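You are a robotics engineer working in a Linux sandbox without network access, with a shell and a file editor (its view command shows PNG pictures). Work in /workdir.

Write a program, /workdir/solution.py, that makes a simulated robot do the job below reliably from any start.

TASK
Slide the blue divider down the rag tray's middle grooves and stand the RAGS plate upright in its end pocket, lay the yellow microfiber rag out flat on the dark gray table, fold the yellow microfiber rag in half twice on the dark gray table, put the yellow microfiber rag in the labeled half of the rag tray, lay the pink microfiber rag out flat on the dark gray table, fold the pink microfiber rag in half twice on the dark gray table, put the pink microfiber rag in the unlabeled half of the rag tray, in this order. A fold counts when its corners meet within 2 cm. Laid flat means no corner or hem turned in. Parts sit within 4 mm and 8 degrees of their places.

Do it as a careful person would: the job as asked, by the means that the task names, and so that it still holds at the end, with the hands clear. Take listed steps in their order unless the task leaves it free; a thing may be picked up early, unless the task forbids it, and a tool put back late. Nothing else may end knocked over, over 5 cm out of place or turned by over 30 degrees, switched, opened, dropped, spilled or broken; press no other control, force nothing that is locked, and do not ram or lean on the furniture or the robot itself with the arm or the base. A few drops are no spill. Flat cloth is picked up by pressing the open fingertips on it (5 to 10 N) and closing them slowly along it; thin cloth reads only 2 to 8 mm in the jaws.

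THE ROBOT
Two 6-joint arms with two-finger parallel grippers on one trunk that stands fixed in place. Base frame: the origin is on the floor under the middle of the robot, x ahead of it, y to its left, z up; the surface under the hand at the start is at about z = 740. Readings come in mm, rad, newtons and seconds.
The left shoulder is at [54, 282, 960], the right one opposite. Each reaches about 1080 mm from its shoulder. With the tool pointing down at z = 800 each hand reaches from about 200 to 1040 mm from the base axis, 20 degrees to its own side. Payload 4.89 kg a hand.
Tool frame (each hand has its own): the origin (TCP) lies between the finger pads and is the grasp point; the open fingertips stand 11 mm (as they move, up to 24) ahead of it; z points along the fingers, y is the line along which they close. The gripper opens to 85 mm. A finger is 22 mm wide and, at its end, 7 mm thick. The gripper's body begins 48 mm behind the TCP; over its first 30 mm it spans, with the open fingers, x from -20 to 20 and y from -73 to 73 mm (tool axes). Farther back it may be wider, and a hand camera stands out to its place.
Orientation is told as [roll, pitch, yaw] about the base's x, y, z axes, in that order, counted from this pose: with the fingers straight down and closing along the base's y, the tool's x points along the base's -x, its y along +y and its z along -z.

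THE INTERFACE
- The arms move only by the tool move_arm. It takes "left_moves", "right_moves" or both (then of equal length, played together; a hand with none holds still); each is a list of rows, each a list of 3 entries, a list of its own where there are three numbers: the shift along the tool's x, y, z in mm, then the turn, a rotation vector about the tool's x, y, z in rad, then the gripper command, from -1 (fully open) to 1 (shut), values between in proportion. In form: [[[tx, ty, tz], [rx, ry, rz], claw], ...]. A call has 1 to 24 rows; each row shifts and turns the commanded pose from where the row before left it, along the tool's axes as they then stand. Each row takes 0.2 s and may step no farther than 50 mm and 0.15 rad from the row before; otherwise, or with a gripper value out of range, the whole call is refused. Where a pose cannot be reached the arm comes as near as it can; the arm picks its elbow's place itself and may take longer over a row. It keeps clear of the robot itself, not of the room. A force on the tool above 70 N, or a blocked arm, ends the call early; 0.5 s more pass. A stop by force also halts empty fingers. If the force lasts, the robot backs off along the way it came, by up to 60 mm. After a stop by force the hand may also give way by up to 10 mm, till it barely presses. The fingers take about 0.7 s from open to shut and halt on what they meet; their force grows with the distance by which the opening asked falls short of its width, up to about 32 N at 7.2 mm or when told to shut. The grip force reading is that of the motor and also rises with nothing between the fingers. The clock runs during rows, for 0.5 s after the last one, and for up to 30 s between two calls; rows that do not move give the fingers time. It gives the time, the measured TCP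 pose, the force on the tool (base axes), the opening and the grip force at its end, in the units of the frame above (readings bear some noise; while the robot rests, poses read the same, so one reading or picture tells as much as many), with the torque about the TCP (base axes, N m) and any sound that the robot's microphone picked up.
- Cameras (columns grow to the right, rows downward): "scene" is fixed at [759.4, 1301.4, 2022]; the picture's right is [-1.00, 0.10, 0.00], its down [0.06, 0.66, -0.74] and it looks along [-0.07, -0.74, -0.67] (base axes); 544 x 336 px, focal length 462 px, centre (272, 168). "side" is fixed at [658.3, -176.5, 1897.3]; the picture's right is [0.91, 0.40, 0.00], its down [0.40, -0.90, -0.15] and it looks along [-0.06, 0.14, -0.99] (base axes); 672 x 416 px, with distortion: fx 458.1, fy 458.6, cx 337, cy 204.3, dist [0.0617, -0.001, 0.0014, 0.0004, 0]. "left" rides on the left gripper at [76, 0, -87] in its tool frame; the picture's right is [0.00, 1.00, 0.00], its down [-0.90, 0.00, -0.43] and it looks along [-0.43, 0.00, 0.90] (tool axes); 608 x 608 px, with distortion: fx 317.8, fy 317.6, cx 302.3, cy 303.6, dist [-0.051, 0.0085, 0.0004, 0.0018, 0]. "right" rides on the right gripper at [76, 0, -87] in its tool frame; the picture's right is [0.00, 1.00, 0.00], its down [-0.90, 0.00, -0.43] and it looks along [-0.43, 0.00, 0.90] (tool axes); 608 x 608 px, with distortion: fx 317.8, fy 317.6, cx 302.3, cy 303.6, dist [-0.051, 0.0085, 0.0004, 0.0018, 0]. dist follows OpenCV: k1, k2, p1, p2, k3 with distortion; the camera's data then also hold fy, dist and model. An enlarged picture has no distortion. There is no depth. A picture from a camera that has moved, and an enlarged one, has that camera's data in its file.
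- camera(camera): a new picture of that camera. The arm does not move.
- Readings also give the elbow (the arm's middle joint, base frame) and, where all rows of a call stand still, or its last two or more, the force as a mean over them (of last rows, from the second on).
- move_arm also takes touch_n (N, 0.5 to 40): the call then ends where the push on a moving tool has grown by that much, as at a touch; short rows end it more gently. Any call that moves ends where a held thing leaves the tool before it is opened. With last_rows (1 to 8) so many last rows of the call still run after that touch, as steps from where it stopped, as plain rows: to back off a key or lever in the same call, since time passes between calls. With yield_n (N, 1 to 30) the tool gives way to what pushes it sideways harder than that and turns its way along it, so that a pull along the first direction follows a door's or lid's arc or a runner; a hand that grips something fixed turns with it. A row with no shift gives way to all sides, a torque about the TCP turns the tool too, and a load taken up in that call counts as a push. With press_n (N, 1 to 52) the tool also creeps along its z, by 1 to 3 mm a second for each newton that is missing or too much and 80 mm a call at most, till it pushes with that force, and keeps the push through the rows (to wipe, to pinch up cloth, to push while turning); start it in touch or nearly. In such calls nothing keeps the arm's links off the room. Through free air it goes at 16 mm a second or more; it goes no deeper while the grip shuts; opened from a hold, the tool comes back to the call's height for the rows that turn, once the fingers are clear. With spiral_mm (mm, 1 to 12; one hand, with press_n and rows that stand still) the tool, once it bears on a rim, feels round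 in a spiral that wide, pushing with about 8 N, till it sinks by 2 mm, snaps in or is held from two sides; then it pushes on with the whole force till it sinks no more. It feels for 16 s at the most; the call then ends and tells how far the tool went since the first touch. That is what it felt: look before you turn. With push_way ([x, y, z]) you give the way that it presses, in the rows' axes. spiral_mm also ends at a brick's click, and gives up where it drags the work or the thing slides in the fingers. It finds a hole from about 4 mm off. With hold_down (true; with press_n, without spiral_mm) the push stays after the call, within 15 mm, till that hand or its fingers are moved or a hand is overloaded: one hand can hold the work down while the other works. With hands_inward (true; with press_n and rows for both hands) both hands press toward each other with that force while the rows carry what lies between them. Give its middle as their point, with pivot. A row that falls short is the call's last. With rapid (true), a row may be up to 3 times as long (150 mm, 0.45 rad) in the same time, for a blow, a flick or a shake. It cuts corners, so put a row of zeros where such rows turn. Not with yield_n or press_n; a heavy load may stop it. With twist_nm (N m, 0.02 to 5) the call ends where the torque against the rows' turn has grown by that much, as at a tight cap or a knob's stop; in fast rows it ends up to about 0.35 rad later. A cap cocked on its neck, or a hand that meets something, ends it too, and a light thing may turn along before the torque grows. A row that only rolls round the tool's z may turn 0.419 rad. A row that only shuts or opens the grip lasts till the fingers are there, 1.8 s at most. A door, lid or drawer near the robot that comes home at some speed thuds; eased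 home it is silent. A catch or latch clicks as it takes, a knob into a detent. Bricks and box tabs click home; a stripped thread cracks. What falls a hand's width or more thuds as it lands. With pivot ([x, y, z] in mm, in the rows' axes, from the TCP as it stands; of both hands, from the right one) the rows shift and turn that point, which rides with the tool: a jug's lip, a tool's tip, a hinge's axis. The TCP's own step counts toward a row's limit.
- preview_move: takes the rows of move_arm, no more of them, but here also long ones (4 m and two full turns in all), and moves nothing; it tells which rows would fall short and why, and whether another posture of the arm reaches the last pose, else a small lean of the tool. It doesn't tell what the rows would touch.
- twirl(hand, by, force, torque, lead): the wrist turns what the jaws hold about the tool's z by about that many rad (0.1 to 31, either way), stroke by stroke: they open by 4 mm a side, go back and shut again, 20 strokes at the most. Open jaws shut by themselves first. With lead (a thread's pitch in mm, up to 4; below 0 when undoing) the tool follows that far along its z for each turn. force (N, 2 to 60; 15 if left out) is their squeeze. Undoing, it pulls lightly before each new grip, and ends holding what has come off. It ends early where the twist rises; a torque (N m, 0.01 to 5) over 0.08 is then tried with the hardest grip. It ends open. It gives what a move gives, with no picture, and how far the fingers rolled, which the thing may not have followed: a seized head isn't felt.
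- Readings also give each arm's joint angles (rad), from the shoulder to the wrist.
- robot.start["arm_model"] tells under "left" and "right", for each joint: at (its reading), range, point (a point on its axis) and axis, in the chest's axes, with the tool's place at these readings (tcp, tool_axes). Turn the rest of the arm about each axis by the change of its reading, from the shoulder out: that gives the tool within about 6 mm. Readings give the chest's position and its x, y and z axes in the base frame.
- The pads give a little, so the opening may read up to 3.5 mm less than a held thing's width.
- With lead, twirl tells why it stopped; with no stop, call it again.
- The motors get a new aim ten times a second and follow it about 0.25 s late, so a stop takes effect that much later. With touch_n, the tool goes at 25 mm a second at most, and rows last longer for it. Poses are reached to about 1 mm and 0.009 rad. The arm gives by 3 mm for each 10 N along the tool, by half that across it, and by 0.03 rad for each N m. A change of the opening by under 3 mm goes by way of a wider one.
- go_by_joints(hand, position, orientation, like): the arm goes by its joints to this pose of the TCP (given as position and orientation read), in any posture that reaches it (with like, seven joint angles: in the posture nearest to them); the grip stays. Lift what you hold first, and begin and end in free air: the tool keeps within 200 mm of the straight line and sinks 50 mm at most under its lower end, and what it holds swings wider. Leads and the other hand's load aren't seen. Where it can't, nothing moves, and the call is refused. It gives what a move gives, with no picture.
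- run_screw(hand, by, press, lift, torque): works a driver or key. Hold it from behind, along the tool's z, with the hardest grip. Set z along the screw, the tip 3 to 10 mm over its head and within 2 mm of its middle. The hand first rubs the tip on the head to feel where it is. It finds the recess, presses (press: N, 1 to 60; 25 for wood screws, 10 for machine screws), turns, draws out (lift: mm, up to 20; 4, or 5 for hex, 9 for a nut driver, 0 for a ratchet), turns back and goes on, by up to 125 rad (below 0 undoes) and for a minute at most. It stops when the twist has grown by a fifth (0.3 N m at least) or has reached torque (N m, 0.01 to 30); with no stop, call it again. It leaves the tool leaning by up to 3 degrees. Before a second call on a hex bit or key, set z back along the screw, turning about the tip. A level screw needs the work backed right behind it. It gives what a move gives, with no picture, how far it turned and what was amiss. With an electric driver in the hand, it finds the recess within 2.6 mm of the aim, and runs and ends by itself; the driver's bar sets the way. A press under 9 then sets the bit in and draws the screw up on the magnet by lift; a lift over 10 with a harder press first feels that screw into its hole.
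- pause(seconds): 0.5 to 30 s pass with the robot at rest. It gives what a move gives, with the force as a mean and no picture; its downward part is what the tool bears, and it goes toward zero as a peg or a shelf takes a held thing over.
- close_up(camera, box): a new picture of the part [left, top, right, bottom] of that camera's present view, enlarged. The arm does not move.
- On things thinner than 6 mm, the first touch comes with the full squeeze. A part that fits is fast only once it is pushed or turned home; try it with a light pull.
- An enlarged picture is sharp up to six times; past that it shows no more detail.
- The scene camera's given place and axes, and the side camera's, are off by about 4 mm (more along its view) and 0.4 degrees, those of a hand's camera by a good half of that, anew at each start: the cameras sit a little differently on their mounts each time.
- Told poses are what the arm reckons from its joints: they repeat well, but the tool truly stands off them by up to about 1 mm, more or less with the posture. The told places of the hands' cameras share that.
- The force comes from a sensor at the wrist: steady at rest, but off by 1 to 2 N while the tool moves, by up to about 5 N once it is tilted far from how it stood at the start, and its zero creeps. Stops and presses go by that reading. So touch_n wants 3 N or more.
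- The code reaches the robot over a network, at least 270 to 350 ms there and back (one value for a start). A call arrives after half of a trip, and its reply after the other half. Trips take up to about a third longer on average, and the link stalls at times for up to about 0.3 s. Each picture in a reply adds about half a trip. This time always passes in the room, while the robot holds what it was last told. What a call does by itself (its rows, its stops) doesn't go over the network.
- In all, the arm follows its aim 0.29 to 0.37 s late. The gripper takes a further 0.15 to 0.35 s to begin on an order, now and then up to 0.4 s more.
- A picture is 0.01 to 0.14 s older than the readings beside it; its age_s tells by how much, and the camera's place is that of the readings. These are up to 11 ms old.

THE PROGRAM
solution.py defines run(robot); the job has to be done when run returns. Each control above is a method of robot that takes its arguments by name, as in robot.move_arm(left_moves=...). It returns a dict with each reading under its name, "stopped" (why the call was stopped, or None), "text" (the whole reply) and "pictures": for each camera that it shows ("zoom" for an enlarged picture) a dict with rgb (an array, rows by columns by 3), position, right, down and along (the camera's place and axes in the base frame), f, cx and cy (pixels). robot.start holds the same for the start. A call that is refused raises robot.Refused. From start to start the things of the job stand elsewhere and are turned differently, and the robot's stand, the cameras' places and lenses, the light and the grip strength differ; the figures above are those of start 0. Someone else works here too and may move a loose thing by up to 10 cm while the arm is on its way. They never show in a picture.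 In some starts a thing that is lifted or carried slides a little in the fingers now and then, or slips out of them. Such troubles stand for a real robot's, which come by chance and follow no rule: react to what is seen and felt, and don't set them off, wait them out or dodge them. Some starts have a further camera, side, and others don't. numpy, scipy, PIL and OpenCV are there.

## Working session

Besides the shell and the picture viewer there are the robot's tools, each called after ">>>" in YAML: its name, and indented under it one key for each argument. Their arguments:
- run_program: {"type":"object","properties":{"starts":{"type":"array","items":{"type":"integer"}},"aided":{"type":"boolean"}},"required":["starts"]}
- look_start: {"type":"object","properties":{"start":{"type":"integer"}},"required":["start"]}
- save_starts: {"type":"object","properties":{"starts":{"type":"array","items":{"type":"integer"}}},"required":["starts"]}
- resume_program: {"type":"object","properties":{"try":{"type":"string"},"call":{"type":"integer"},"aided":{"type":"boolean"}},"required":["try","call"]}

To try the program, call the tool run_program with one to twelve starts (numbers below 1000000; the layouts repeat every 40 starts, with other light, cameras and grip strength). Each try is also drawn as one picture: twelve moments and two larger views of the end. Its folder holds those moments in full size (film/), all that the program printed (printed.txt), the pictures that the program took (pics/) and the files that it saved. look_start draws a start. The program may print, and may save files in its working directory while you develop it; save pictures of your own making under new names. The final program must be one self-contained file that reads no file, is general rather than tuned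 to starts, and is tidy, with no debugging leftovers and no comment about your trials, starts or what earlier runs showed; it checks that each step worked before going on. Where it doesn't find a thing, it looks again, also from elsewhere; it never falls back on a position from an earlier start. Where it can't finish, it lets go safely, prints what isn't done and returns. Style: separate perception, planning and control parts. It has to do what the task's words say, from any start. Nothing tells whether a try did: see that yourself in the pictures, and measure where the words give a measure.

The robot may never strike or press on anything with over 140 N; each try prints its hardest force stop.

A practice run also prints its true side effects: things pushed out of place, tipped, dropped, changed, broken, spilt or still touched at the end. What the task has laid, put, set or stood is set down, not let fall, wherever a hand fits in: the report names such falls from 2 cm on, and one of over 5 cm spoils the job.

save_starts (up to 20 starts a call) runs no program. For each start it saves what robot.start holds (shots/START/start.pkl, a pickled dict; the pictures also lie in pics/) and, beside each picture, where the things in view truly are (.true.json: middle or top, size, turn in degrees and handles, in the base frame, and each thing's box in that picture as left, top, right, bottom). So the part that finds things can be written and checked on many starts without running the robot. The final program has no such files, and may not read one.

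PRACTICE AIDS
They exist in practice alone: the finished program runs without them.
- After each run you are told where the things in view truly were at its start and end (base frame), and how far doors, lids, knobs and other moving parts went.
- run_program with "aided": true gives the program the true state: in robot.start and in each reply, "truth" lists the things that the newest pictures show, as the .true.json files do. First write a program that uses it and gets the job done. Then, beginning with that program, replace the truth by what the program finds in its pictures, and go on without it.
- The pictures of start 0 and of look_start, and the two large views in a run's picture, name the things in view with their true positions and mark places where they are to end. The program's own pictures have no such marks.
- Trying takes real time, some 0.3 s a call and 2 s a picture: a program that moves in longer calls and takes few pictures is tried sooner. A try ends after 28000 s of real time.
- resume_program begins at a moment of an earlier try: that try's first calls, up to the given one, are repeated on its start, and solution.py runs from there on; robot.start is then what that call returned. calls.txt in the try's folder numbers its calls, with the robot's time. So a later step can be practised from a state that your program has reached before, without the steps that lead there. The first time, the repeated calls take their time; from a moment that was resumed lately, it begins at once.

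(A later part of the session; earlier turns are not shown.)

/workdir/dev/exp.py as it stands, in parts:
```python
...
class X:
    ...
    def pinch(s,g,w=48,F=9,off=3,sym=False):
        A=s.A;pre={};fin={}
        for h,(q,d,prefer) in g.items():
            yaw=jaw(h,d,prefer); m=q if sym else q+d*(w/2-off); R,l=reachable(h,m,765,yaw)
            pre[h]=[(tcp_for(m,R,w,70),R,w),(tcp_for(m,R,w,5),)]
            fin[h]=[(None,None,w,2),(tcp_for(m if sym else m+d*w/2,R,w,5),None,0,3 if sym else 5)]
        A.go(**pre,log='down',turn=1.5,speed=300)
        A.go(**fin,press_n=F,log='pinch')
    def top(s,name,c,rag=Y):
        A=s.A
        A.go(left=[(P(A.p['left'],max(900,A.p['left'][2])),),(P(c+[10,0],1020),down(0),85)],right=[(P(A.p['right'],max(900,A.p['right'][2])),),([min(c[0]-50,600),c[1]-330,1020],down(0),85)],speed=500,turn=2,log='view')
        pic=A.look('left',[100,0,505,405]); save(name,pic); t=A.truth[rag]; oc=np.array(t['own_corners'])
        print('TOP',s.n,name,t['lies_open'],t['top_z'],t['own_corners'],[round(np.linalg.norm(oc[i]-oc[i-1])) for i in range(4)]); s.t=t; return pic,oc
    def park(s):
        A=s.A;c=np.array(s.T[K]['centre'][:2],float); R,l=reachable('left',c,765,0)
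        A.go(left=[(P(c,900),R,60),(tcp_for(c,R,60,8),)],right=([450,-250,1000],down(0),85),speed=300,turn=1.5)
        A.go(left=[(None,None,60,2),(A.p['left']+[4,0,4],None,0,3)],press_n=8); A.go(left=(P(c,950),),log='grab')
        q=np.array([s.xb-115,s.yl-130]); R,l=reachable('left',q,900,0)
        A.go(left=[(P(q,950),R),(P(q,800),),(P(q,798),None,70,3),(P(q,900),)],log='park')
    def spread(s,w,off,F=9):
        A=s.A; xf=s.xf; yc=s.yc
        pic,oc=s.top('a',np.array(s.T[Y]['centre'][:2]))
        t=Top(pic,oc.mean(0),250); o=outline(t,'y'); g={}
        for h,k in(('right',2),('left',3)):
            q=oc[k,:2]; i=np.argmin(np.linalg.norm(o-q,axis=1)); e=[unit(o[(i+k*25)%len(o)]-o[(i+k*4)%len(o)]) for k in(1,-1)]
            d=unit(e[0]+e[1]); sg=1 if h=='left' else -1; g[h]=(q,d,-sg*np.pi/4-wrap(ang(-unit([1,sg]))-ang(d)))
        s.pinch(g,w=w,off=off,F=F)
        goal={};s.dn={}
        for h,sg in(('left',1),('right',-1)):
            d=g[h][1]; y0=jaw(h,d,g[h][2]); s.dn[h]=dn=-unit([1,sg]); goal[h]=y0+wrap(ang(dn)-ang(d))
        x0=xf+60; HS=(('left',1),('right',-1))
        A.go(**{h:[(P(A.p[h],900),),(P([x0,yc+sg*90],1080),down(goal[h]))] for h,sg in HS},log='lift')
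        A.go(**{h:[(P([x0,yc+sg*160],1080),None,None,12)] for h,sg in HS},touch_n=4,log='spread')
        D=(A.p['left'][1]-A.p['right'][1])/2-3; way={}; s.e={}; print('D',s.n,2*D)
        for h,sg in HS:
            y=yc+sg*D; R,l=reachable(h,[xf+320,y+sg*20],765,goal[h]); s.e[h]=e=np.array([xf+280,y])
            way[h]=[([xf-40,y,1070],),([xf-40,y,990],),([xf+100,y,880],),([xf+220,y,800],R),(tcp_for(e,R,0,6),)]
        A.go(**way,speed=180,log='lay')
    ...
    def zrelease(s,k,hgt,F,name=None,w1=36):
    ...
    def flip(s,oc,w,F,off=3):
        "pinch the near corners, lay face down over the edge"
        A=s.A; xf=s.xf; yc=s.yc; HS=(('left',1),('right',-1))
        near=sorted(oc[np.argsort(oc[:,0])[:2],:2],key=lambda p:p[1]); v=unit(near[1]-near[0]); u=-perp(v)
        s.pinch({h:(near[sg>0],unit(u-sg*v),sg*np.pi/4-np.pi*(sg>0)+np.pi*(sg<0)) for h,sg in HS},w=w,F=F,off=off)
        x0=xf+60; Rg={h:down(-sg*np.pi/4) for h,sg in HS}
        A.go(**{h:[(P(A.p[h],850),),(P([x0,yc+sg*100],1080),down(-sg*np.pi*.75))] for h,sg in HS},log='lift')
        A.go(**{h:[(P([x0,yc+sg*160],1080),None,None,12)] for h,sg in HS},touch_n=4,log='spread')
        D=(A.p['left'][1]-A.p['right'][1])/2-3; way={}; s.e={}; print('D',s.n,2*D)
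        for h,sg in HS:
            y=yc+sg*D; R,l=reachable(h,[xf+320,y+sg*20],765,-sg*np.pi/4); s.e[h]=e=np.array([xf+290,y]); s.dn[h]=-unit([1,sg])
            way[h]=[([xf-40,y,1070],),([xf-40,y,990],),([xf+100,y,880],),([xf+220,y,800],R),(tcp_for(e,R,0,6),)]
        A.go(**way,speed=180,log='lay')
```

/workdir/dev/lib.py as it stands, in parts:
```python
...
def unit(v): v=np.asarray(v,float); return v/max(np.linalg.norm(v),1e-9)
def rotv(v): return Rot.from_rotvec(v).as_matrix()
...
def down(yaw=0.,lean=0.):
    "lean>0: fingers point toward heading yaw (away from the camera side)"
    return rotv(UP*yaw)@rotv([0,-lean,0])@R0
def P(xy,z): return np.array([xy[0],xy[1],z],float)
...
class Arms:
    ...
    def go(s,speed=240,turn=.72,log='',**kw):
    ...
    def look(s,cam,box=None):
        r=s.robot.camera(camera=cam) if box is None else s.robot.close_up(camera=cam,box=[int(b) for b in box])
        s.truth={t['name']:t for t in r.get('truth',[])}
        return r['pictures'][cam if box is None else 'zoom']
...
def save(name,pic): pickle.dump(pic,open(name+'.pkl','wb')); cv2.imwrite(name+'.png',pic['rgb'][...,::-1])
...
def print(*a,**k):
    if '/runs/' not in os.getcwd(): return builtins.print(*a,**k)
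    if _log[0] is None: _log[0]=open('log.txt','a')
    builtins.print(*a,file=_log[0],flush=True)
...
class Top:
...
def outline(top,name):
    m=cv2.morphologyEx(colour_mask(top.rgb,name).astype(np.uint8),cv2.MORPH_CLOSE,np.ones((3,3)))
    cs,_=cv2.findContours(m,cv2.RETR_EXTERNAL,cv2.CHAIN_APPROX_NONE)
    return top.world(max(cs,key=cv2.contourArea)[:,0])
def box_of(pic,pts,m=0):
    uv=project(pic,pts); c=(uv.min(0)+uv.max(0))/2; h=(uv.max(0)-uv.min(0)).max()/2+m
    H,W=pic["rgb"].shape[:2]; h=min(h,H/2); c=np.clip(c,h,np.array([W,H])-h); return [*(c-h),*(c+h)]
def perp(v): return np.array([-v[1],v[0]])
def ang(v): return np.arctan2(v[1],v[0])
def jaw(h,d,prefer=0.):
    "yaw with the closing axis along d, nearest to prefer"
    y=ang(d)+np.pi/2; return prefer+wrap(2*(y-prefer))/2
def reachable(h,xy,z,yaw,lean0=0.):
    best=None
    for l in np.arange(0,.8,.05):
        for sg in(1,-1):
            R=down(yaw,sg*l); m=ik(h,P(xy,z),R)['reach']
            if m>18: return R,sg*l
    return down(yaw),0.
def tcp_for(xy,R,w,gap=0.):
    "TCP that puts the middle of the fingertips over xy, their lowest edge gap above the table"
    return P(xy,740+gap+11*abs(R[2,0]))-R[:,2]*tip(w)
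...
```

View /workdir/v/a.png

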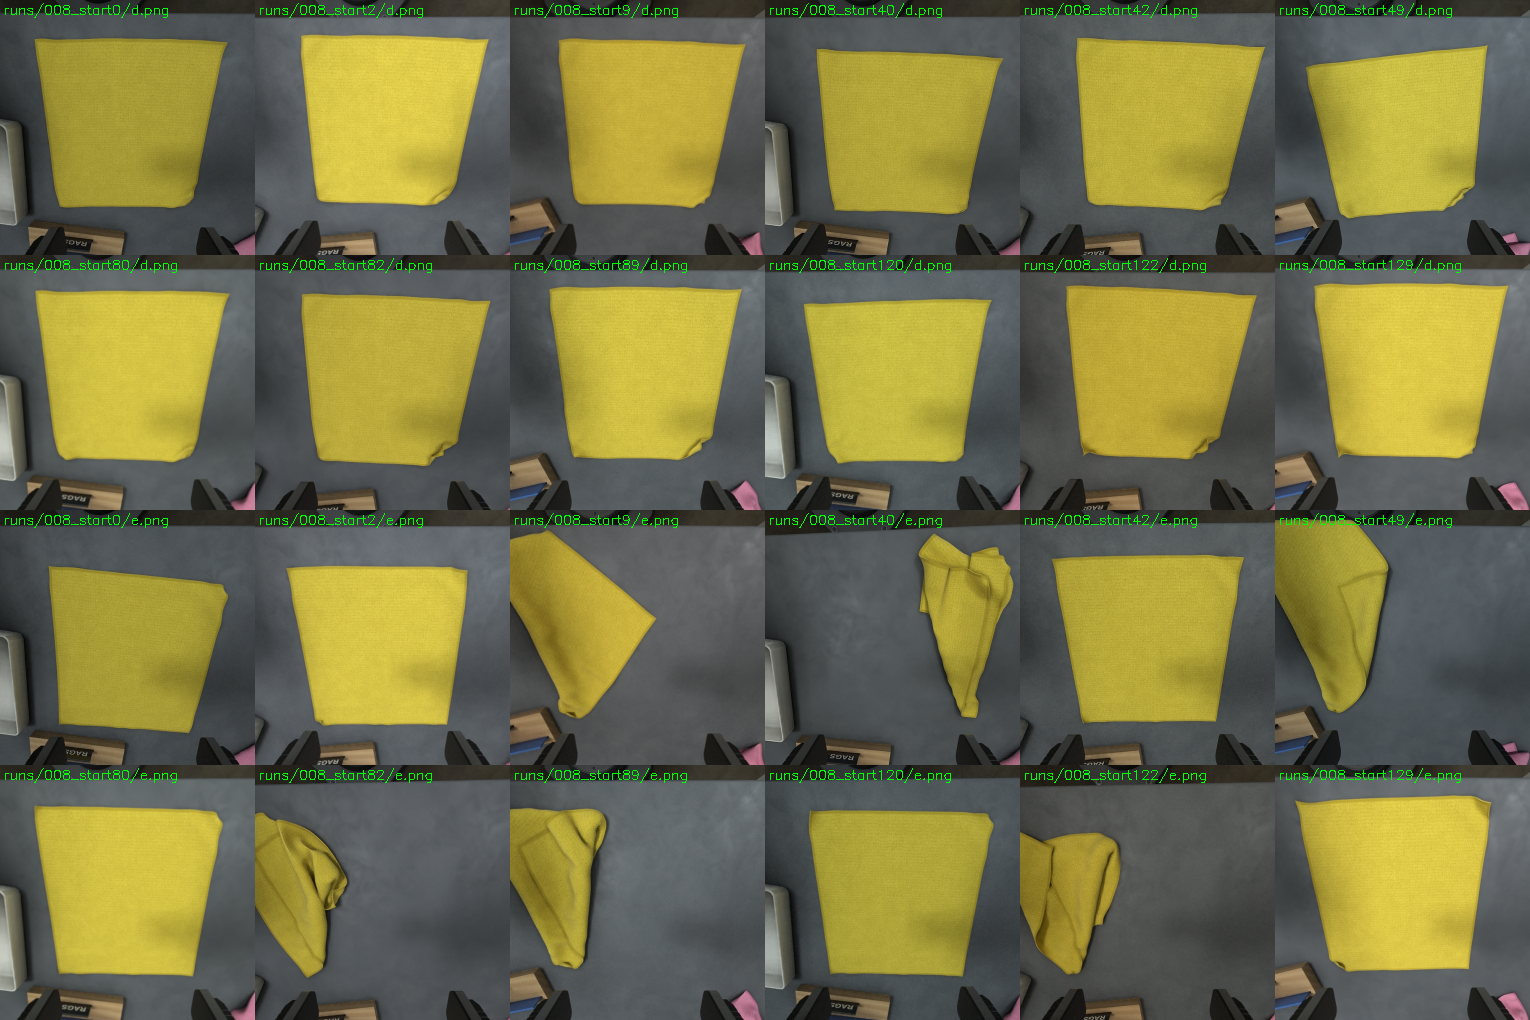

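View /workdir/v/b.png

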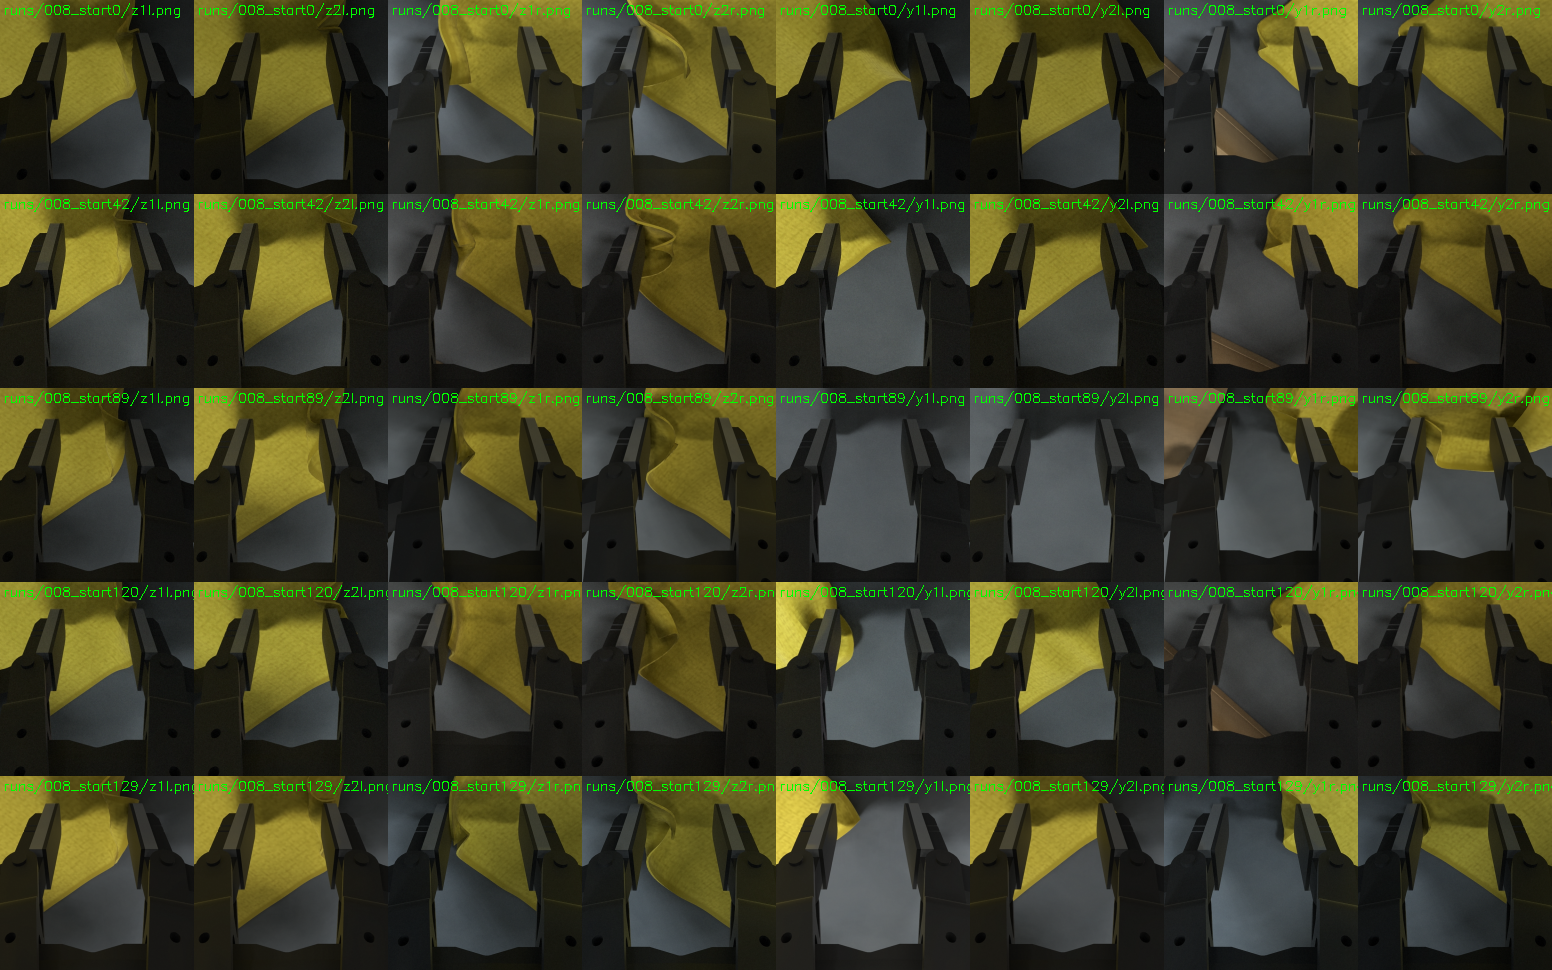

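```bash
cd /workdir; grep -A5 "pinch" runs/008_start9/log.txt | tail -14 | cut -c1-230; python3 - <<'E'
t=open('dev/exp.py').read()
t=t.replace("e=np.array([xf+280,y])","e=np.array([xf+305,y])").replace("e=np.array([xf+290,y])","e=np.array([xf+300,y])")
t+='''
    def quad(s,pic,c,rag='y'):
        o=outline(Top(pic,c,260),rag); q=cv2.boxPoints(cv2.minAreaRect(o.astype(np.float32))).astype(float)
        for it in range(2):
            L=[]
            for i in range(4):
                a,b=q[i-1],q[i]; u=unit(b-a); n=np.linalg.norm(b-a); t=(o-a)@u/n; d=abs((o-a)@perp(u))
                p=o[(t>.15)&(t<.85)&(d<30)]; vx,vy,x,y=cv2.fitLine(p.astype(np.float32),cv2.DIST_L1,0,.01,.01).ravel(); L.append((np.array([-vy,vx]),-vy*x+vx*y))
            q=np.array([np.linalg.solve([L[i][0],L[(i+1)%4][0]],[L[i][1],L[(i+1)%4][1]]) for i in range(4)])
        m=q.mean(0); q=q[np.argsort([(ang(p-m)+np.pi)%(2*np.pi) for p in q])] # near-right, far-right, far-left, near-left
        d=[round(np.linalg.norm(o-p,axis=1).min(),1) for p in q]; print('QUAD',s.n,np.round(q).tolist(),d); return q,d
    def iron(s,jobs,F=8,gap=1.5):
        A=s.A; a={};b={}
        for h,(q,dn,k) in jobs.items():
            yaw=jaw(h,dn,-np.pi/2 if h=='left' else np.pi/2); R,l=reachable(h,q,765,yaw)
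            def T(w,g,n=1):
                Q=rotv(P(perp(dn),0)*gap/(w+7))@R
                return (tcp_for(q+dn*(k+20-w/2),Q,w,g+gap/2),Q,w,n)
            a[h]=[(P(A.p[h],max(A.p[h][2],830)),),T(20,60),T(20,6)]; b[h]=[T(20,6,3)]+[T(w,6,2) for w in(35,52,68,84)]+[T(84,6)]
        A.go(**a,speed=300,turn=1.5); A.go(**b,press_n=F,log='iron'); A.go(**{h:[(A.p[h]+[0,0,40],)] for h in jobs})
    def fold(s,c,u,half,end,w,F,splay,lean=.6,H=145,name=None):
        A=s.A; v=perp(u); v=v*np.sign(v@[1,1]); pre={};fin={};up={};way={};rel={}
        for h,sg in(('left',1),('right',-1)):
            q=c+v*sg*half; Rv=down(ang(-v*sg),splay); Re=rotv(P(perp(u),0)*lean)@Rv; e=q+end-u*(w/2)
            pre[h]=[(P(A.p[h],max(A.p[h][2],850)),),(tcp_for(q+v*sg*30,Rv,w,80),Rv,w),(tcp_for(q,Rv,w,40),),(tcp_for(q,Rv,w,7),)]; fin[h]=[(None,None,w,2),(tcp_for(q,Rv,0,7),None,0,3)]
            up[h]=[(tcp_for(q,Rv,0,H),),(tcp_for(e-u*140,Rv,0,H),)]
            way[h]=[(tcp_for(e-u*k,Q,0,z),Q) for k,z,Q in((120,105,Rv),(65,50,Re),(25,18,Re),(0,10,Re))]
            rel[h]=[(tcp_for(e+u*3,Re,0,14),None,22,3),(tcp_for(e+u*35,Re,0,28),),(tcp_for(e+u*45,Re,0,60),),(tcp_for(e+u*20+v*sg*40,Rv,0,100),Rv)]
        A.go(**pre,log='down',turn=1.5,speed=300); A.go(**fin,press_n=F,log='pinch'); A.go(**up,speed=150,log='raise')
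        A.go(**way,speed=120,log='lay'); A.go(**rel,log='release')
    def carry(s,q,dn,w,F,off,L,lean=.6,name=None):
        A=s.A; h='right'; A.go(left=([450,450,1000],down(0)),speed=400)
        s.pinch({h:(q,dn,0.)},w=w,F=F,off=off,sym=off is None); g=q+dn*(0 if off is None else w-off); R=A.R[h]; u=-dn
        A.go(right=(tcp_for(g,R,0,L+25),),speed=150,log='raise'); A.go(right=(tcp_for(g+[0,-150],R,0,L+35),)); A.go(right=(tcp_for(g+dn*(0 if off is None else L),R,0,L+25),))
        if name: save(name,A.look('scene',box_of(s.robot.start['pictures']['scene'],[A.p[h]+d for d in([0,0,40],[0,0,-200],[130,0,0],[-130,0,0])]))); print(A.truth.get(Y))
        if off is None:
            A.go(right=(tcp_for(g,R,0,12),),speed=100); A.go(right=[(None,None,0,2),(tcp_for(g+.5,R,w,12),None,w,4)],press_n=6); A.go(right=(A.p[h]+[0,0,60],)); return
        Re=rotv(P(perp(u),0)*lean)@R
        A.go(right=[(tcp_for(g-u*k*L,Q,0,z*L+13),Q) for k,z,Q in((.95,.8,R),(.55,.35,Re),(.2,.08,Re),(0,0,Re))],speed=120,log='lay')
        A.go(right=[(tcp_for(g+u*5,Re,0,20),None,32,3),(tcp_for(g+u*25,Re,0,45),),(tcp_for(g+u*25,Re,0,80),)],log='release')
'''
open('dev/exp.py','w').write(t)
E
cat > solution.py <<'E'
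import sys; sys.path.insert(0,'/workdir/dev')
from exp import *
from lib import print
def run(robot):
    s=X(robot); A=s.A; n=s.n; v=s.var
    s.park(); s.spread(48,3); s.zrelease(16,12,8)
    pic,oc=s.top('d',s.C)
    if s.t['lies_open']<.85: return
    s.flip(oc,50,9); s.zrelease(-6,10,8)
    pic,oc=s.top('e',s.C)
    if s.t['lies_open']<.85: return
    q,d=s.quad(pic,s.C); m=q.mean(0)
    for r,l in((0,3),(1,2)): s.iron({h:(q[i],unit(m-q[i]),np.clip(2*d[i]+10,30,55)) for h,i in(('left',l),('right',r))})
    pic,oc=s.top('f',s.C); q,d=s.quad(pic,s.C); u=unit(q[0]+q[3]-q[1]-q[2])
    s.fold(q.mean(0),u,118,u*np.array(q.mean(0)[0]-s.xf-90),50,9,0.)
    pic,oc=s.top('g',s.C); q,d=s.quad(pic,s.C); u=unit(q[0]+q[1]-q[2]-q[3])
    s.fold(q.mean(0),u,50,u*70,56,12,.27)
    pic,oc=s.top('h',s.C); q,d=s.quad(pic,s.C); m=q.mean(0)
    if v%4==0: s.carry((q[0]+q[1])/2,unit(m-(q[0]+q[1])/2),46,10,4,110,name='i')
    if v%4==1: s.carry(q[0],unit(m-q[0]),52,10,3,160,name='i')
    if v%4==2: s.carry(q[2],unit(m-q[2]),58,10,3,155,name='i')
    if v%4==3: s.carry(m,unit(q[1]-q[0]),70,12,None,60,name='i')
    pic,oc=s.top('j',s.C)
E
```

```text
TOP 9 d 0.98 755.0 [[385.0, 337.0, 743.0], [381.0, 45.0, 741.0], [660.0, 32.0, 741.0], [669.0, 316.0, 741.0]] [285, 292, 279, 284]
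   resync right [-0.6  1.1  2.5]
[50.1 +3.5 real 4] down n=10 l [398.4, 322.9, 768.0] F[0.8, -0.4, 0.9] w45.6 r [394.7, 60.0, 769.3] F[-0.4, 0.3, 0.5] w46.4
[52.6 +2.5 real 8] pinch n=7 l [413.6, 305.8, 766.1] F[-0.4, -0.2, 2.4] w1.5 r [411.5, 75.6, 765.1] F[-3.2, -1.5, 11.5] w2.3
   resync left [-0.7  0.3 -4.4]
   resync right [ 1.3 -2.5 -1.1]
[55.0 +2.4 real 10] lift n=7 l [420.3, 270.3, 1075.6] F[1.0, -0.3, 0.3] w1.5 r [422.3, 67.5, 1078.9] F[-1.1, 0.6, -0.4] w2.3
[57.8 +2.8 real 9] spread n=12 l [420.9, 308.3, 1079.3] F[0.4, 0.7, 0.4] w0.0 r [420.6, 31.4, 1080.0] F[-0.9, -0.1, -0.2] w2.3 stopped in row 10 (right hand): the force on the tool changed by as much as was asked; the commanded po
D 9 270.90000000000003
--
[75.0 +4.8 real 11] unpinch n=10 l [659.3, 313.6, 750.3] F[-1.9, -0.7, 12.1] w85.9 r [659.2, 26.1, 751.5] F[-4.0, 1.0, 10.2] w85.1
[76.3 +1.3 real 3] up n=1 l [660.0, 314.1, 770.1] F[1.5, -0.5, 1.0] w84.4 r [659.3, 24.8, 770.6] F[-0.5, 0.2, -0.3] w84.0 stopped in row 1 (left hand): the held thing left the tool; the commanded pose is now the measured one
[79.2 +2.9 real 3] view n=5 l [547.3, 168.4, 1018.9] F[0.2, 0.1, 0.1] w84.4 r [487.0, -161.3, 1019.0] F[-0.4, 0.1, 0.2] w84.0
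TOP 9 e 0.54 777.0 [[478.0, 199.0, 741.0], [664.0, 23.0, 757.0], [449.0, 131.0, 741.0], [428.0, -25.0, 741.0]] [230, 257, 241, 157]
```

>>> run_program:
  starts: [0,2,5,40,42,45,80,82,89,120,122,129]
  aided: true

```text
start 0: the program ran to its end; ended at 161 s after 62 calls; force stops 0; side effects: none; picture: runs/009_start0/film.png
truly, at the start (base frame, mm): rag tray middle [617.0, -273.0, 765.0], turned -9.0 degrees; tray divider middle [838.0, 7.0, 775.0], turned -99.0 degrees; label plate middle [794.0, 13.0, 775.0], turned -99.0 degrees; yellow microfiber rag middle [556.0, 321.0, 761.0], its own corners [[596.0, 382.0, 741.0], [510.0, 313.0, 748.0], [464.0, 215.0, 741.0], [642.0, 342.0, 744.0]], 31% lying open; dark gray table top [700.0, -5.0, 740.0], turned -90.0 degrees; labeled half of the rag tray top [602.0, -363.0, 743.0], turned -9.0 degrees; pink microfiber rag middle [807.0, 263.0, 764.0], its own corners [[825.0, 380.0, 741.0], [810.0, 277.0, 741.0], [911.0, 203.0, 761.0], [759.0, 257.0, 741.0]], 27% lying open; unlabeled half of the rag tray top [634.0, -174.0, 743.0], turned -9.0 degrees; divider holder middle [816.0, 10.0, 754.0], turned -99.0 degrees
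truly, at the end (base frame, mm): rag tray middle [618.0, -277.0, 765.0], turned -9.0 degrees; tray divider middle [854.0, 5.0, 775.0], turned -91.0 degrees; label plate middle [810.0, 6.0, 775.0], turned -91.0 degrees; yellow microfiber rag middle [589.0, 46.0, 750.0], its own corners [[668.0, 42.0, 741.0], [639.0, -1.0, 756.0], [632.0, 15.0, 750.0], [654.0, 28.0, 743.0]], 20% lying open; dark gray table top [700.0, -5.0, 740.0], turned -90.0 degrees; labeled half of the rag tray top [603.0, -367.0, 743.0], turned -9.0 degrees; pink microfiber rag middle [873.0, 470.0, 761.0], its own corners [[936.0, 544.0, 741.0], [845.0, 469.0, 741.0], [977.0, 436.0, 741.0], [819.0, 445.0, 741.0]], 22% lying open; unlabeled half of the rag tray top [634.0, -178.0, 743.0], turned -9.0 degrees; divider holder middle [832.0, 5.0, 754.0], turned -91.0 degrees

start 2: the program ran to its end; ended at 150 s after 62 calls; force stops 0; side effects: none; picture: runs/009_start2/film.png
truly, at the start (base frame, mm): rag tray middle [715.0, -385.0, 765.0], turned -33.0 degrees; tray divider middle [869.0, -21.0, 775.0], turned -83.0 degrees; label plate middle [825.0, -26.0, 775.0], turned -83.0 degrees; yellow microfiber rag middle [539.0, 327.0, 760.0], its own corners [[536.0, 416.0, 741.0], [493.0, 324.0, 741.0], [516.0, 176.0, 741.0], [589.0, 387.0, 742.0]], 30% lying open; dark gray table top [700.0, -5.0, 740.0], turned -90.0 degrees; labeled half of the rag tray top [665.0, -462.0, 743.0], turned -33.0 degrees; pink microfiber rag middle [835.0, 343.0, 762.0], its own corners [[784.0, 451.0, 741.0], [821.0, 342.0, 741.0], [956.0, 310.0, 745.0], [775.0, 317.0, 741.0]], 24% lying open; unlabeled half of the rag tray top [769.0, -300.0, 743.0], turned -33.0 degrees
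truly, at the end (base frame, mm): rag tray middle [715.0, -385.0, 765.0], turned -33.0 degrees; tray divider middle [869.0, -21.0, 775.0], turned -83.0 degrees; label plate middle [825.0, -26.0, 775.0], turned -83.0 degrees; yellow microfiber rag middle [581.0, 29.0, 750.0], its own corners [[660.0, 20.0, 741.0], [633.0, 0.0, 760.0], [593.0, -2.0, 748.0], [662.0, -5.0, 741.0]], 22% lying open; dark gray table top [700.0, -5.0, 740.0], turned -90.0 degrees; labeled half of the rag tray top [665.0, -462.0, 743.0], turned -33.0 degrees; pink microfiber rag middle [873.0, 476.0, 761.0], its own corners [[874.0, 506.0, 741.0], [837.0, 448.0, 747.0], [967.0, 508.0, 741.0], [817.0, 430.0, 741.0]], 19% lying open; unlabeled half of the rag tray top [769.0, -300.0, 743.0], turned -33.0 degrees; divider holder middle [847.0, -24.0, 754.0], turned -83.0 degrees

start 5: the program ran to its end; ended at 155 s after 62 calls; force stops 0; side effects: none; picture: runs/009_start5/film.png
truly, at the start (base frame, mm): rag tray middle [577.0, -434.0, 765.0], turned -10.0 degrees; tray divider middle [821.0, -219.0, 775.0], turned -91.0 degrees; label plate middle [777.0, -218.0, 775.0], turned -91.0 degrees; yellow microfiber rag middle [505.0, 171.0, 756.0], its own corners [[546.0, 241.0, 741.0], [463.0, 176.0, 763.0], [439.0, 50.0, 743.0], [585.0, 208.0, 742.0]], 29% lying open; dark gray table top [700.0, -155.0, 740.0], turned -90.0 degrees; labeled half of the rag tray top [562.0, -524.0, 743.0], turned -10.0 degrees; pink microfiber rag middle [788.0, 116.0, 763.0], its own corners [[846.0, 201.0, 741.0], [790.0, 142.0, 741.0], [868.0, 11.0, 754.0], [722.0, 134.0, 741.0]], 30% lying open; unlabeled half of the rag tray top [594.0, -335.0, 743.0], turned -10.0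 degrees; divider holder middle [799.0, -219.0, 754.0], turned -91.0 degrees
truly, at the end (base frame, mm): rag tray middle [577.0, -434.0, 765.0], turned -10.0 degrees; tray divider middle [821.0, -219.0, 775.0], turned -91.0 degrees; label plate middle [777.0, -218.0, 775.0], turned -91.0 degrees; yellow microfiber rag middle [585.0, 27.0, 748.0], its own corners [[668.0, 22.0, 741.0], [643.0, -23.0, 767.0], [631.0, 4.0, 748.0], [645.0, 17.0, 741.0]], 23% lying open; dark gray table top [700.0, -155.0, 740.0], turned -90.0 degrees; labeled half of the rag tray top [562.0, -524.0, 743.0], turned -10.0 degrees; pink microfiber rag middle [881.0, 322.0, 761.0], its own corners [[963.0, 382.0, 753.0], [896.0, 315.0, 743.0], [938.0, 236.0, 744.0], [839.0, 331.0, 741.0]], 21% lying open; unlabeled half of the rag tray top [594.0, -335.0, 743.0], turned -10.0 degrees; divider holder middle [799.0, -219.0, 754.0], turned -91.0 degrees

start 40: the program ran to its end; ended at 153 s after 62 calls; force stops 0; side effects: none; picture: runs/009_start40/film.png
truly, at the start (base frame, mm): rag tray middle [617.0, -273.0, 765.0], turned -9.0 degrees; tray divider middle [838.0, 7.0, 775.0], turned -99.0 degrees; label plate middle [794.0, 13.0, 775.0], turned -99.0 degrees; yellow microfiber rag middle [556.0, 321.0, 761.0], its own corners [[596.0, 382.0, 741.0], [510.0, 313.0, 748.0], [464.0, 215.0, 741.0], [642.0, 342.0, 744.0]], 31% lying open; dark gray table top [700.0, -5.0, 740.0], turned -90.0 degrees; labeled half of the rag tray top [602.0, -363.0, 743.0], turned -9.0 degrees; pink microfiber rag middle [807.0, 263.0, 764.0], its own corners [[825.0, 380.0, 741.0], [810.0, 277.0, 741.0], [911.0, 203.0, 761.0], [759.0, 257.0, 741.0]], 27% lying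 open; unlabeled half of the rag tray top [634.0, -174.0, 743.0], turned -9.0 degrees
truly, at the end (base frame, mm): rag tray middle [617.0, -273.0, 765.0], turned -9.0 degrees; tray divider middle [858.0, 5.0, 775.0], turned -88.0 degrees; label plate middle [814.0, 4.0, 775.0], turned -88.0 degrees; yellow microfiber rag middle [571.0, 79.0, 751.0], its own corners [[605.0, 18.0, 741.0], [602.0, 40.0, 753.0], [589.0, 55.0, 744.0], [569.0, 18.0, 741.0]], 24% lying open; dark gray table top [700.0, -5.0, 740.0], turned -90.0 degrees; labeled half of the rag tray top [602.0, -363.0, 743.0], turned -9.0 degrees; pink microfiber rag middle [874.0, 472.0, 763.0], its own corners [[942.0, 555.0, 741.0], [865.0, 469.0, 741.0], [945.0, 438.0, 741.0], [808.0, 450.0, 741.0]], 18% lying open; unlabeled half of the rag tray top [634.0, -174.0, 743.0], turned -9.0 degrees; divider holder middle [836.0, 4.0, 754.0], turned -88.0 degrees

start 42: the program ran to its end; ended at 154 s after 62 calls; force stops 0; side effects: none; picture: runs/009_start42/film.png
truly, at the start (base frame, mm): rag tray middle [715.0, -385.0, 765.0], turned -33.0 degrees; tray divider middle [869.0, -21.0, 775.0], turned -83.0 degrees; label plate middle [825.0, -26.0, 775.0], turned -83.0 degrees; yellow microfiber rag middle [539.0, 327.0, 760.0], its own corners [[536.0, 416.0, 741.0], [493.0, 324.0, 741.0], [516.0, 176.0, 741.0], [589.0, 387.0, 742.0]], 30% lying open; dark gray table top [700.0, -5.0, 740.0], turned -90.0 degrees; labeled half of the rag tray top [665.0, -462.0, 743.0], turned -33.0 degrees; pink microfiber rag middle [835.0, 343.0, 762.0], its own corners [[784.0, 451.0, 741.0], [821.0, 342.0, 741.0], [956.0, 310.0, 745.0], [775.0, 317.0, 741.0]], 24% lying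 open; unlabeled half of the rag tray top [769.0, -300.0, 743.0], turned -33.0 degrees
truly, at the end (base frame, mm): rag tray middle [715.0, -385.0, 765.0], turned -33.0 degrees; tray divider middle [869.0, -21.0, 775.0], turned -83.0 degrees; label plate middle [825.0, -26.0, 775.0], turned -83.0 degrees; yellow microfiber rag middle [583.0, 99.0, 752.0], its own corners [[646.0, 180.0, 741.0], [669.0, 101.0, 741.0], [534.0, 188.0, 741.0], [619.0, 177.0, 749.0]], 29% lying open; dark gray table top [700.0, -5.0, 740.0], turned -90.0 degrees; labeled half of the rag tray top [665.0, -462.0, 743.0], turned -33.0 degrees; pink microfiber rag middle [879.0, 485.0, 762.0], its own corners [[887.0, 522.0, 741.0], [802.0, 466.0, 765.0], [974.0, 499.0, 741.0], [830.0, 447.0, 741.0]], 18% lying open; unlabeled half of the rag tray top [769.0, -300.0, 743.0], turned -33.0 degrees; divider holder middle [847.0, -24.0, 754.0], turned -83.0 degrees

start 45: the program ran to its end; ended at 159 s after 62 calls; force stops 0; side effects: none; picture: runs/009_start45/film.png
truly, at the start (base frame, mm): rag tray middle [577.0, -434.0, 765.0], turned -10.0 degrees; tray divider middle [821.0, -219.0, 775.0], turned -91.0 degrees; label plate middle [777.0, -218.0, 775.0], turned -91.0 degrees; yellow microfiber rag middle [505.0, 171.0, 756.0], its own corners [[546.0, 241.0, 741.0], [463.0, 176.0, 763.0], [439.0, 50.0, 743.0], [585.0, 208.0, 742.0]], 29% lying open; dark gray table top [700.0, -155.0, 740.0], turned -90.0 degrees; labeled half of the rag tray top [562.0, -524.0, 743.0], turned -10.0 degrees; pink microfiber rag middle [788.0, 116.0, 763.0], its own corners [[846.0, 201.0, 741.0], [790.0, 142.0, 741.0], [868.0, 11.0, 754.0], [722.0, 134.0, 741.0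]], 30% lying open; unlabeled half of the rag tray top [594.0, -335.0, 743.0], turned -10.0 degrees; divider holder middle [799.0, -219.0, 754.0], turned -91.0 degrees
truly, at the end (base frame, mm): rag tray middle [577.0, -434.0, 765.0], turned -10.0 degrees; tray divider middle [821.0, -219.0, 775.0], turned -91.0 degrees; label plate middle [777.0, -218.0, 775.0], turned -91.0 degrees; yellow microfiber rag middle [584.0, 60.0, 748.0], its own corners [[614.0, -10.0, 743.0], [608.0, 28.0, 744.0], [570.0, 64.0, 743.0], [613.0, -11.0, 747.0]], 26% lying open; dark gray table top [700.0, -155.0, 740.0], turned -90.0 degrees; labeled half of the rag tray top [562.0, -524.0, 743.0], turned -10.0 degrees; pink microfiber rag middle [883.0, 327.0, 763.0], its own corners [[952.0, 401.0, 746.0], [915.0, 314.0, 742.0], [942.0, 268.0, 745.0], [833.0, 319.0, 741.0]], 19% lying open; unlabeled half of the rag tray top [594.0, -335.0, 743.0], turned -10.0 degrees; divider holder middle [799.0, -219.0, 754.0], turned -91.0 degrees

start 80: the program ran to its end; ended at 151 s after 62 calls; force stops 0; side effects: none; picture: runs/009_start80/film.png
truly, at the start (base frame, mm): rag tray middle [617.0, -273.0, 765.0], turned -9.0 degrees; tray divider middle [838.0, 7.0, 775.0], turned -99.0 degrees; label plate middle [794.0, 13.0, 775.0], turned -99.0 degrees; yellow microfiber rag middle [556.0, 321.0, 761.0], its own corners [[596.0, 382.0, 741.0], [510.0, 313.0, 748.0], [464.0, 215.0, 741.0], [642.0, 342.0, 744.0]], 31% lying open; dark gray table top [700.0, -5.0, 740.0], turned -90.0 degrees; labeled half of the rag tray top [602.0, -363.0, 743.0], turned -9.0 degrees; pink microfiber rag middle [807.0, 263.0, 764.0], its own corners [[825.0,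 380.0, 741.0], [810.0, 277.0, 741.0], [911.0, 203.0, 761.0], [759.0, 257.0, 741.0]], 27% lying open; unlabeled half of the rag tray top [634.0, -174.0, 743.0], turned -9.0 degrees
truly, at the end (base frame, mm): rag tray middle [617.0, -273.0, 765.0], turned -9.0 degrees; tray divider middle [852.0, 5.0, 775.0], turned -92.0 degrees; label plate middle [808.0, 7.0, 775.0], turned -92.0 degrees; yellow microfiber rag middle [596.0, 128.0, 752.0], its own corners [[586.0, 230.0, 741.0], [681.0, 94.0, 750.0], [684.0, 74.0, 741.0], [577.0, 215.0, 741.0]], 23% lying open; dark gray table top [700.0, -5.0, 740.0], turned -90.0 degrees; labeled half of the rag tray top [602.0, -363.0, 743.0], turned -9.0 degrees; pink microfiber rag middle [869.0, 468.0, 761.0], its own corners [[937.0, 546.0, 741.0], [878.0, 444.0, 741.0], [969.0, 421.0, 741.0], [800.0, 446.0, 741.0]], 21% lying open; unlabeled half of the rag tray top [634.0, -174.0, 743.0], turned -9.0 degrees; divider holder middle [830.0, 6.0, 754.0], turned -92.0 degrees

start 82: the program ran to its end; ended at 155 s after 62 calls; force stops 0; side effects: none; picture: runs/009_start82/film.png
truly, at the start (base frame, mm): rag tray middle [715.0, -385.0, 765.0], turned -33.0 degrees; tray divider middle [869.0, -21.0, 775.0], turned -83.0 degrees; label plate middle [825.0, -26.0, 775.0], turned -83.0 degrees; yellow microfiber rag middle [539.0, 328.0, 760.0], its own corners [[536.0, 416.0, 741.0], [493.0, 324.0, 741.0], [516.0, 176.0, 741.0], [589.0, 387.0, 742.0]], 30% lying open; dark gray table top [700.0, -5.0, 740.0], turned -90.0 degrees; labeled half of the rag tray top [666.0, -462.0, 743.0], turned -33.0 degrees; pink microfiber rag middle [834.0, 343.0, 762.0], its own corners [[784.0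, 451.0, 741.0], [821.0, 343.0, 741.0], [956.0, 311.0, 745.0], [775.0, 318.0, 741.0]], 24% lying open; unlabeled half of the rag tray top [769.0, -300.0, 743.0], turned -33.0 degrees; divider holder middle [847.0, -23.0, 754.0], turned -83.0 degrees
truly, at the end (base frame, mm): rag tray middle [715.0, -385.0, 765.0], turned -33.0 degrees; tray divider middle [869.0, -21.0, 775.0], turned -83.0 degrees; label plate middle [825.0, -26.0, 775.0], turned -83.0 degrees; yellow microfiber rag middle [580.0, 44.0, 749.0], its own corners [[640.0, 97.0, 761.0], [645.0, 84.0, 741.0], [648.0, 108.0, 744.0], [599.0, 109.0, 741.0]], 27% lying open; dark gray table top [700.0, -5.0, 740.0], turned -90.0 degrees; labeled half of the rag tray top [666.0, -462.0, 743.0], turned -33.0 degrees; pink microfiber rag middle [875.0, 471.0, 758.0], its own corners [[878.0, 536.0, 741.0], [823.0, 460.0, 741.0], [955.0, 497.0, 741.0], [818.0, 432.0, 741.0]], 20% lying open; unlabeled half of the rag tray top [769.0, -300.0, 743.0], turned -33.0 degrees; divider holder middle [847.0, -23.0, 754.0], turned -83.0 degrees

start 89: the program ran to its end; ended at 154 s after 62 calls; force stops 0; side effects: none; picture: runs/009_start89/film.png
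truly, at the start (base frame, mm): rag tray middle [669.0, -468.0, 765.0], turned -10.0 degrees; tray divider middle [738.0, -119.0, 775.0], turned -75.0 degrees; label plate middle [695.0, -131.0, 775.0], turned -75.0 degrees; yellow microfiber rag middle [529.0, 298.0, 756.0], its own corners [[520.0, 374.0, 741.0], [487.0, 282.0, 741.0], [580.0, 147.0, 741.0], [563.0, 379.0, 742.0]], 33% lying open; dark gray table top [650.0, -55.0, 740.0], turned -90.0 degrees; labeled half of the rag tray top [654.0, -558.0, 743.0], turned -10.0 degrees; pink microfiber rag middle [746.0, 198.0, 762.0], its own corners [[785.0, 298.0, 741.0], [743.0, 197.0, 741.0], [828.0, 130.0, 741.0], [640.0, 183.0, 743.0]], 26% lying open; unlabeled half of the rag tray top [685.0, -369.0, 743.0], turned -10.0 degrees; divider holder middle [717.0, -125.0, 754.0], turned -75.0 degrees
truly, at the end (base frame, mm): rag tray middle [669.0, -468.0, 765.0], turned -10.0 degrees; tray divider middle [750.0, -151.0, 775.0], turned -83.0 degrees; label plate middle [706.0, -155.0, 775.0], turned -83.0 degrees; yellow microfiber rag middle [520.0, 81.0, 754.0], its own corners [[571.0, 189.0, 741.0], [599.0, 59.0, 763.0], [598.0, 104.0, 748.0], [526.0, 133.0, 741.0]], 28% lying open; dark gray table top [650.0, -55.0, 740.0], turned -90.0 degrees; labeled half of the rag tray top [654.0, -558.0, 743.0], turned -10.0 degrees; pink microfiber rag middle [826.0, 425.0, 765.0], its own corners [[882.0, 468.0, 741.0], [828.0, 405.0, 741.0], [891.0, 437.0, 741.0], [720.0, 401.0, 743.0]], 20% lying open; unlabeled half of the rag tray top [685.0, -369.0, 743.0], turned -10.0 degrees; divider holder middle [728.0, -152.0, 754.0], turned -83.0 degrees

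start 120: the program ran to its end; ended at 161 s after 63 calls; force stops 0; side effects: none; picture: runs/009_start120/film.png
truly, at the start (base frame, mm): rag tray middle [617.0, -273.0, 765.0], turned -9.0 degrees; tray divider middle [838.0, 7.0, 775.0], turned -99.0 degrees; label plate middle [794.0, 13.0, 775.0], turned -99.0 degrees; yellow microfiber rag middle [556.0, 321.0, 761.0], its own corners [[596.0, 382.0, 741.0], [510.0, 313.0, 748.0], [464.0, 215.0, 741.0], [642.0, 342.0, 744.0]], 31% lying open; dark gray table top [700.0, -5.0, 740.0], turned -90.0 degrees; labeled half of the rag tray top [602.0, -363.0, 743.0], turned -9.0 degrees; pink microfiber rag middle [807.0, 263.0, 764.0], its own corners [[825.0, 380.0, 741.0], [810.0, 277.0, 741.0], [911.0, 203.0, 761.0], [759.0, 257.0, 741.0]], 27% lying open; unlabeled half of the rag tray top [634.0, -174.0, 743.0], turned -9.0 degrees; divider holder middle [816.0, 10.0, 754.0], turned -99.0 degrees
truly, at the end (base frame, mm): rag tray middle [617.0, -273.0, 765.0], turned -9.0 degrees; tray divider middle [849.0, 5.0, 775.0], turned -93.0 degrees; label plate middle [805.0, 8.0, 775.0], turned -93.0 degrees; yellow microfiber rag middle [588.0, 122.0, 751.0], its own corners [[664.0, 160.0, 746.0], [674.0, 34.0, 749.0], [673.0, 49.0, 741.0], [638.0, 127.0, 741.0]], 31% lying open; dark gray table top [700.0, -5.0, 740.0], turned -90.0 degrees; labeled half of the rag tray top [602.0, -363.0, 743.0], turned -9.0 degrees; pink microfiber rag middle [877.0, 473.0, 763.0], its own corners [[952.0, 555.0, 741.0], [848.0, 483.0, 741.0], [967.0, 420.0, 741.0], [806.0, 454.0, 741.0]], 19% lying open; unlabeled half of the rag tray top [634.0, -174.0, 743.0], turned -9.0 degrees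; divider holder middle [827.0, 7.0, 754.0], turned -93.0 degrees

start 122: the program ran to its end; ended at 155 s after 63 calls; force stops 0; side effects: none; picture: runs/009_start122/film.png
truly, at the start (base frame, mm): rag tray middle [715.0, -385.0, 765.0], turned -33.0 degrees; tray divider middle [869.0, -21.0, 775.0], turned -83.0 degrees; label plate middle [825.0, -26.0, 775.0], turned -83.0 degrees; yellow microfiber rag middle [539.0, 327.0, 760.0], its own corners [[536.0, 416.0, 741.0], [493.0, 324.0, 741.0], [516.0, 176.0, 741.0], [589.0, 387.0, 742.0]], 30% lying open; dark gray table top [700.0, -5.0, 740.0], turned -90.0 degrees; labeled half of the rag tray top [665.0, -462.0, 743.0], turned -33.0 degrees; pink microfiber rag middle [835.0, 343.0, 762.0], its own corners [[784.0, 451.0, 741.0], [821.0, 342.0, 741.0], [956.0, 310.0, 745.0], [775.0, 317.0, 741.0]], 24% lying open; unlabeled half of the rag tray top [769.0, -300.0, 743.0], turned -33.0 degrees; divider holder middle [847.0, -24.0, 754.0], turned -83.0 degrees
truly, at the end (base frame, mm): rag tray middle [715.0, -385.0, 765.0], turned -33.0 degrees; tray divider middle [869.0, -21.0, 775.0], turned -83.0 degrees; label plate middle [825.0, -26.0, 775.0], turned -83.0 degrees; yellow microfiber rag middle [580.0, 101.0, 751.0], its own corners [[648.0, 159.0, 741.0], [641.0, 31.0, 761.0], [652.0, 4.0, 741.0], [647.0, 138.0, 741.0]], 31% lying open; dark gray table top [700.0, -5.0, 740.0], turned -90.0 degrees; labeled half of the rag tray top [665.0, -462.0, 743.0], turned -33.0 degrees; pink microfiber rag middle [873.0, 469.0, 758.0], its own corners [[844.0, 519.0, 741.0], [858.0, 456.0, 742.0], [972.0, 480.0, 741.0], [804.0, 442.0, 741.0]], 21% lying open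; unlabeled half of the rag tray top [769.0, -300.0, 743.0], turned -33.0 degrees; divider holder middle [847.0, -24.0, 754.0], turned -83.0 degrees

start 129: the program ran to its end; ended at 156 s after 63 calls; force stops 0; side effects: none; picture: runs/009_start129/film.png
truly, at the start (base frame, mm): rag tray middle [669.0, -468.0, 765.0], turned -10.0 degrees; tray divider middle [738.0, -119.0, 775.0], turned -75.0 degrees; label plate middle [695.0, -131.0, 775.0], turned -75.0 degrees; yellow microfiber rag middle [529.0, 298.0, 756.0], its own corners [[520.0, 374.0, 741.0], [487.0, 282.0, 741.0], [580.0, 147.0, 741.0], [563.0, 379.0, 742.0]], 33% lying open; dark gray table top [650.0, -55.0, 740.0], turned -90.0 degrees; labeled half of the rag tray top [654.0, -558.0, 743.0], turned -10.0 degrees; pink microfiber rag middle [746.0, 198.0, 762.0], its own corners [[785.0, 298.0, 741.0], [743.0, 197.0, 741.0], [828.0, 130.0, 741.0], [640.0, 183.0, 743.0]], 26% lying open; unlabeled half of the rag tray top [685.0, -369.0, 743.0], turned -10.0 degrees; divider holder middle [717.0, -125.0, 754.0], turned -75.0 degrees
truly, at the end (base frame, mm): rag tray middle [669.0, -468.0, 765.0], turned -10.0 degrees; tray divider middle [744.0, -137.0, 775.0], turned -78.0 degrees; label plate middle [701.0, -143.0, 775.0], turned -78.0 degrees; yellow microfiber rag middle [542.0, 148.0, 754.0], its own corners [[631.0, 258.0, 741.0], [601.0, 89.0, 743.0], [611.0, 76.0, 741.0], [601.0, 250.0, 751.0]], 31% lying open; dark gray table top [650.0, -55.0, 740.0], turned -90.0 degrees; labeled half of the rag tray top [654.0, -558.0, 743.0], turned -10.0 degrees; pink microfiber rag middle [824.0, 427.0, 764.0], its own corners [[909.0, 490.0, 741.0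], [812.0, 418.0, 741.0], [916.0, 413.0, 741.0], [754.0, 430.0, 741.0]], 21% lying open; unlabeled half of the rag tray top [685.0, -369.0, 743.0], turned -10.0 degrees; divider holder middle [722.0, -139.0, 754.0], turned -78.0 degrees
```

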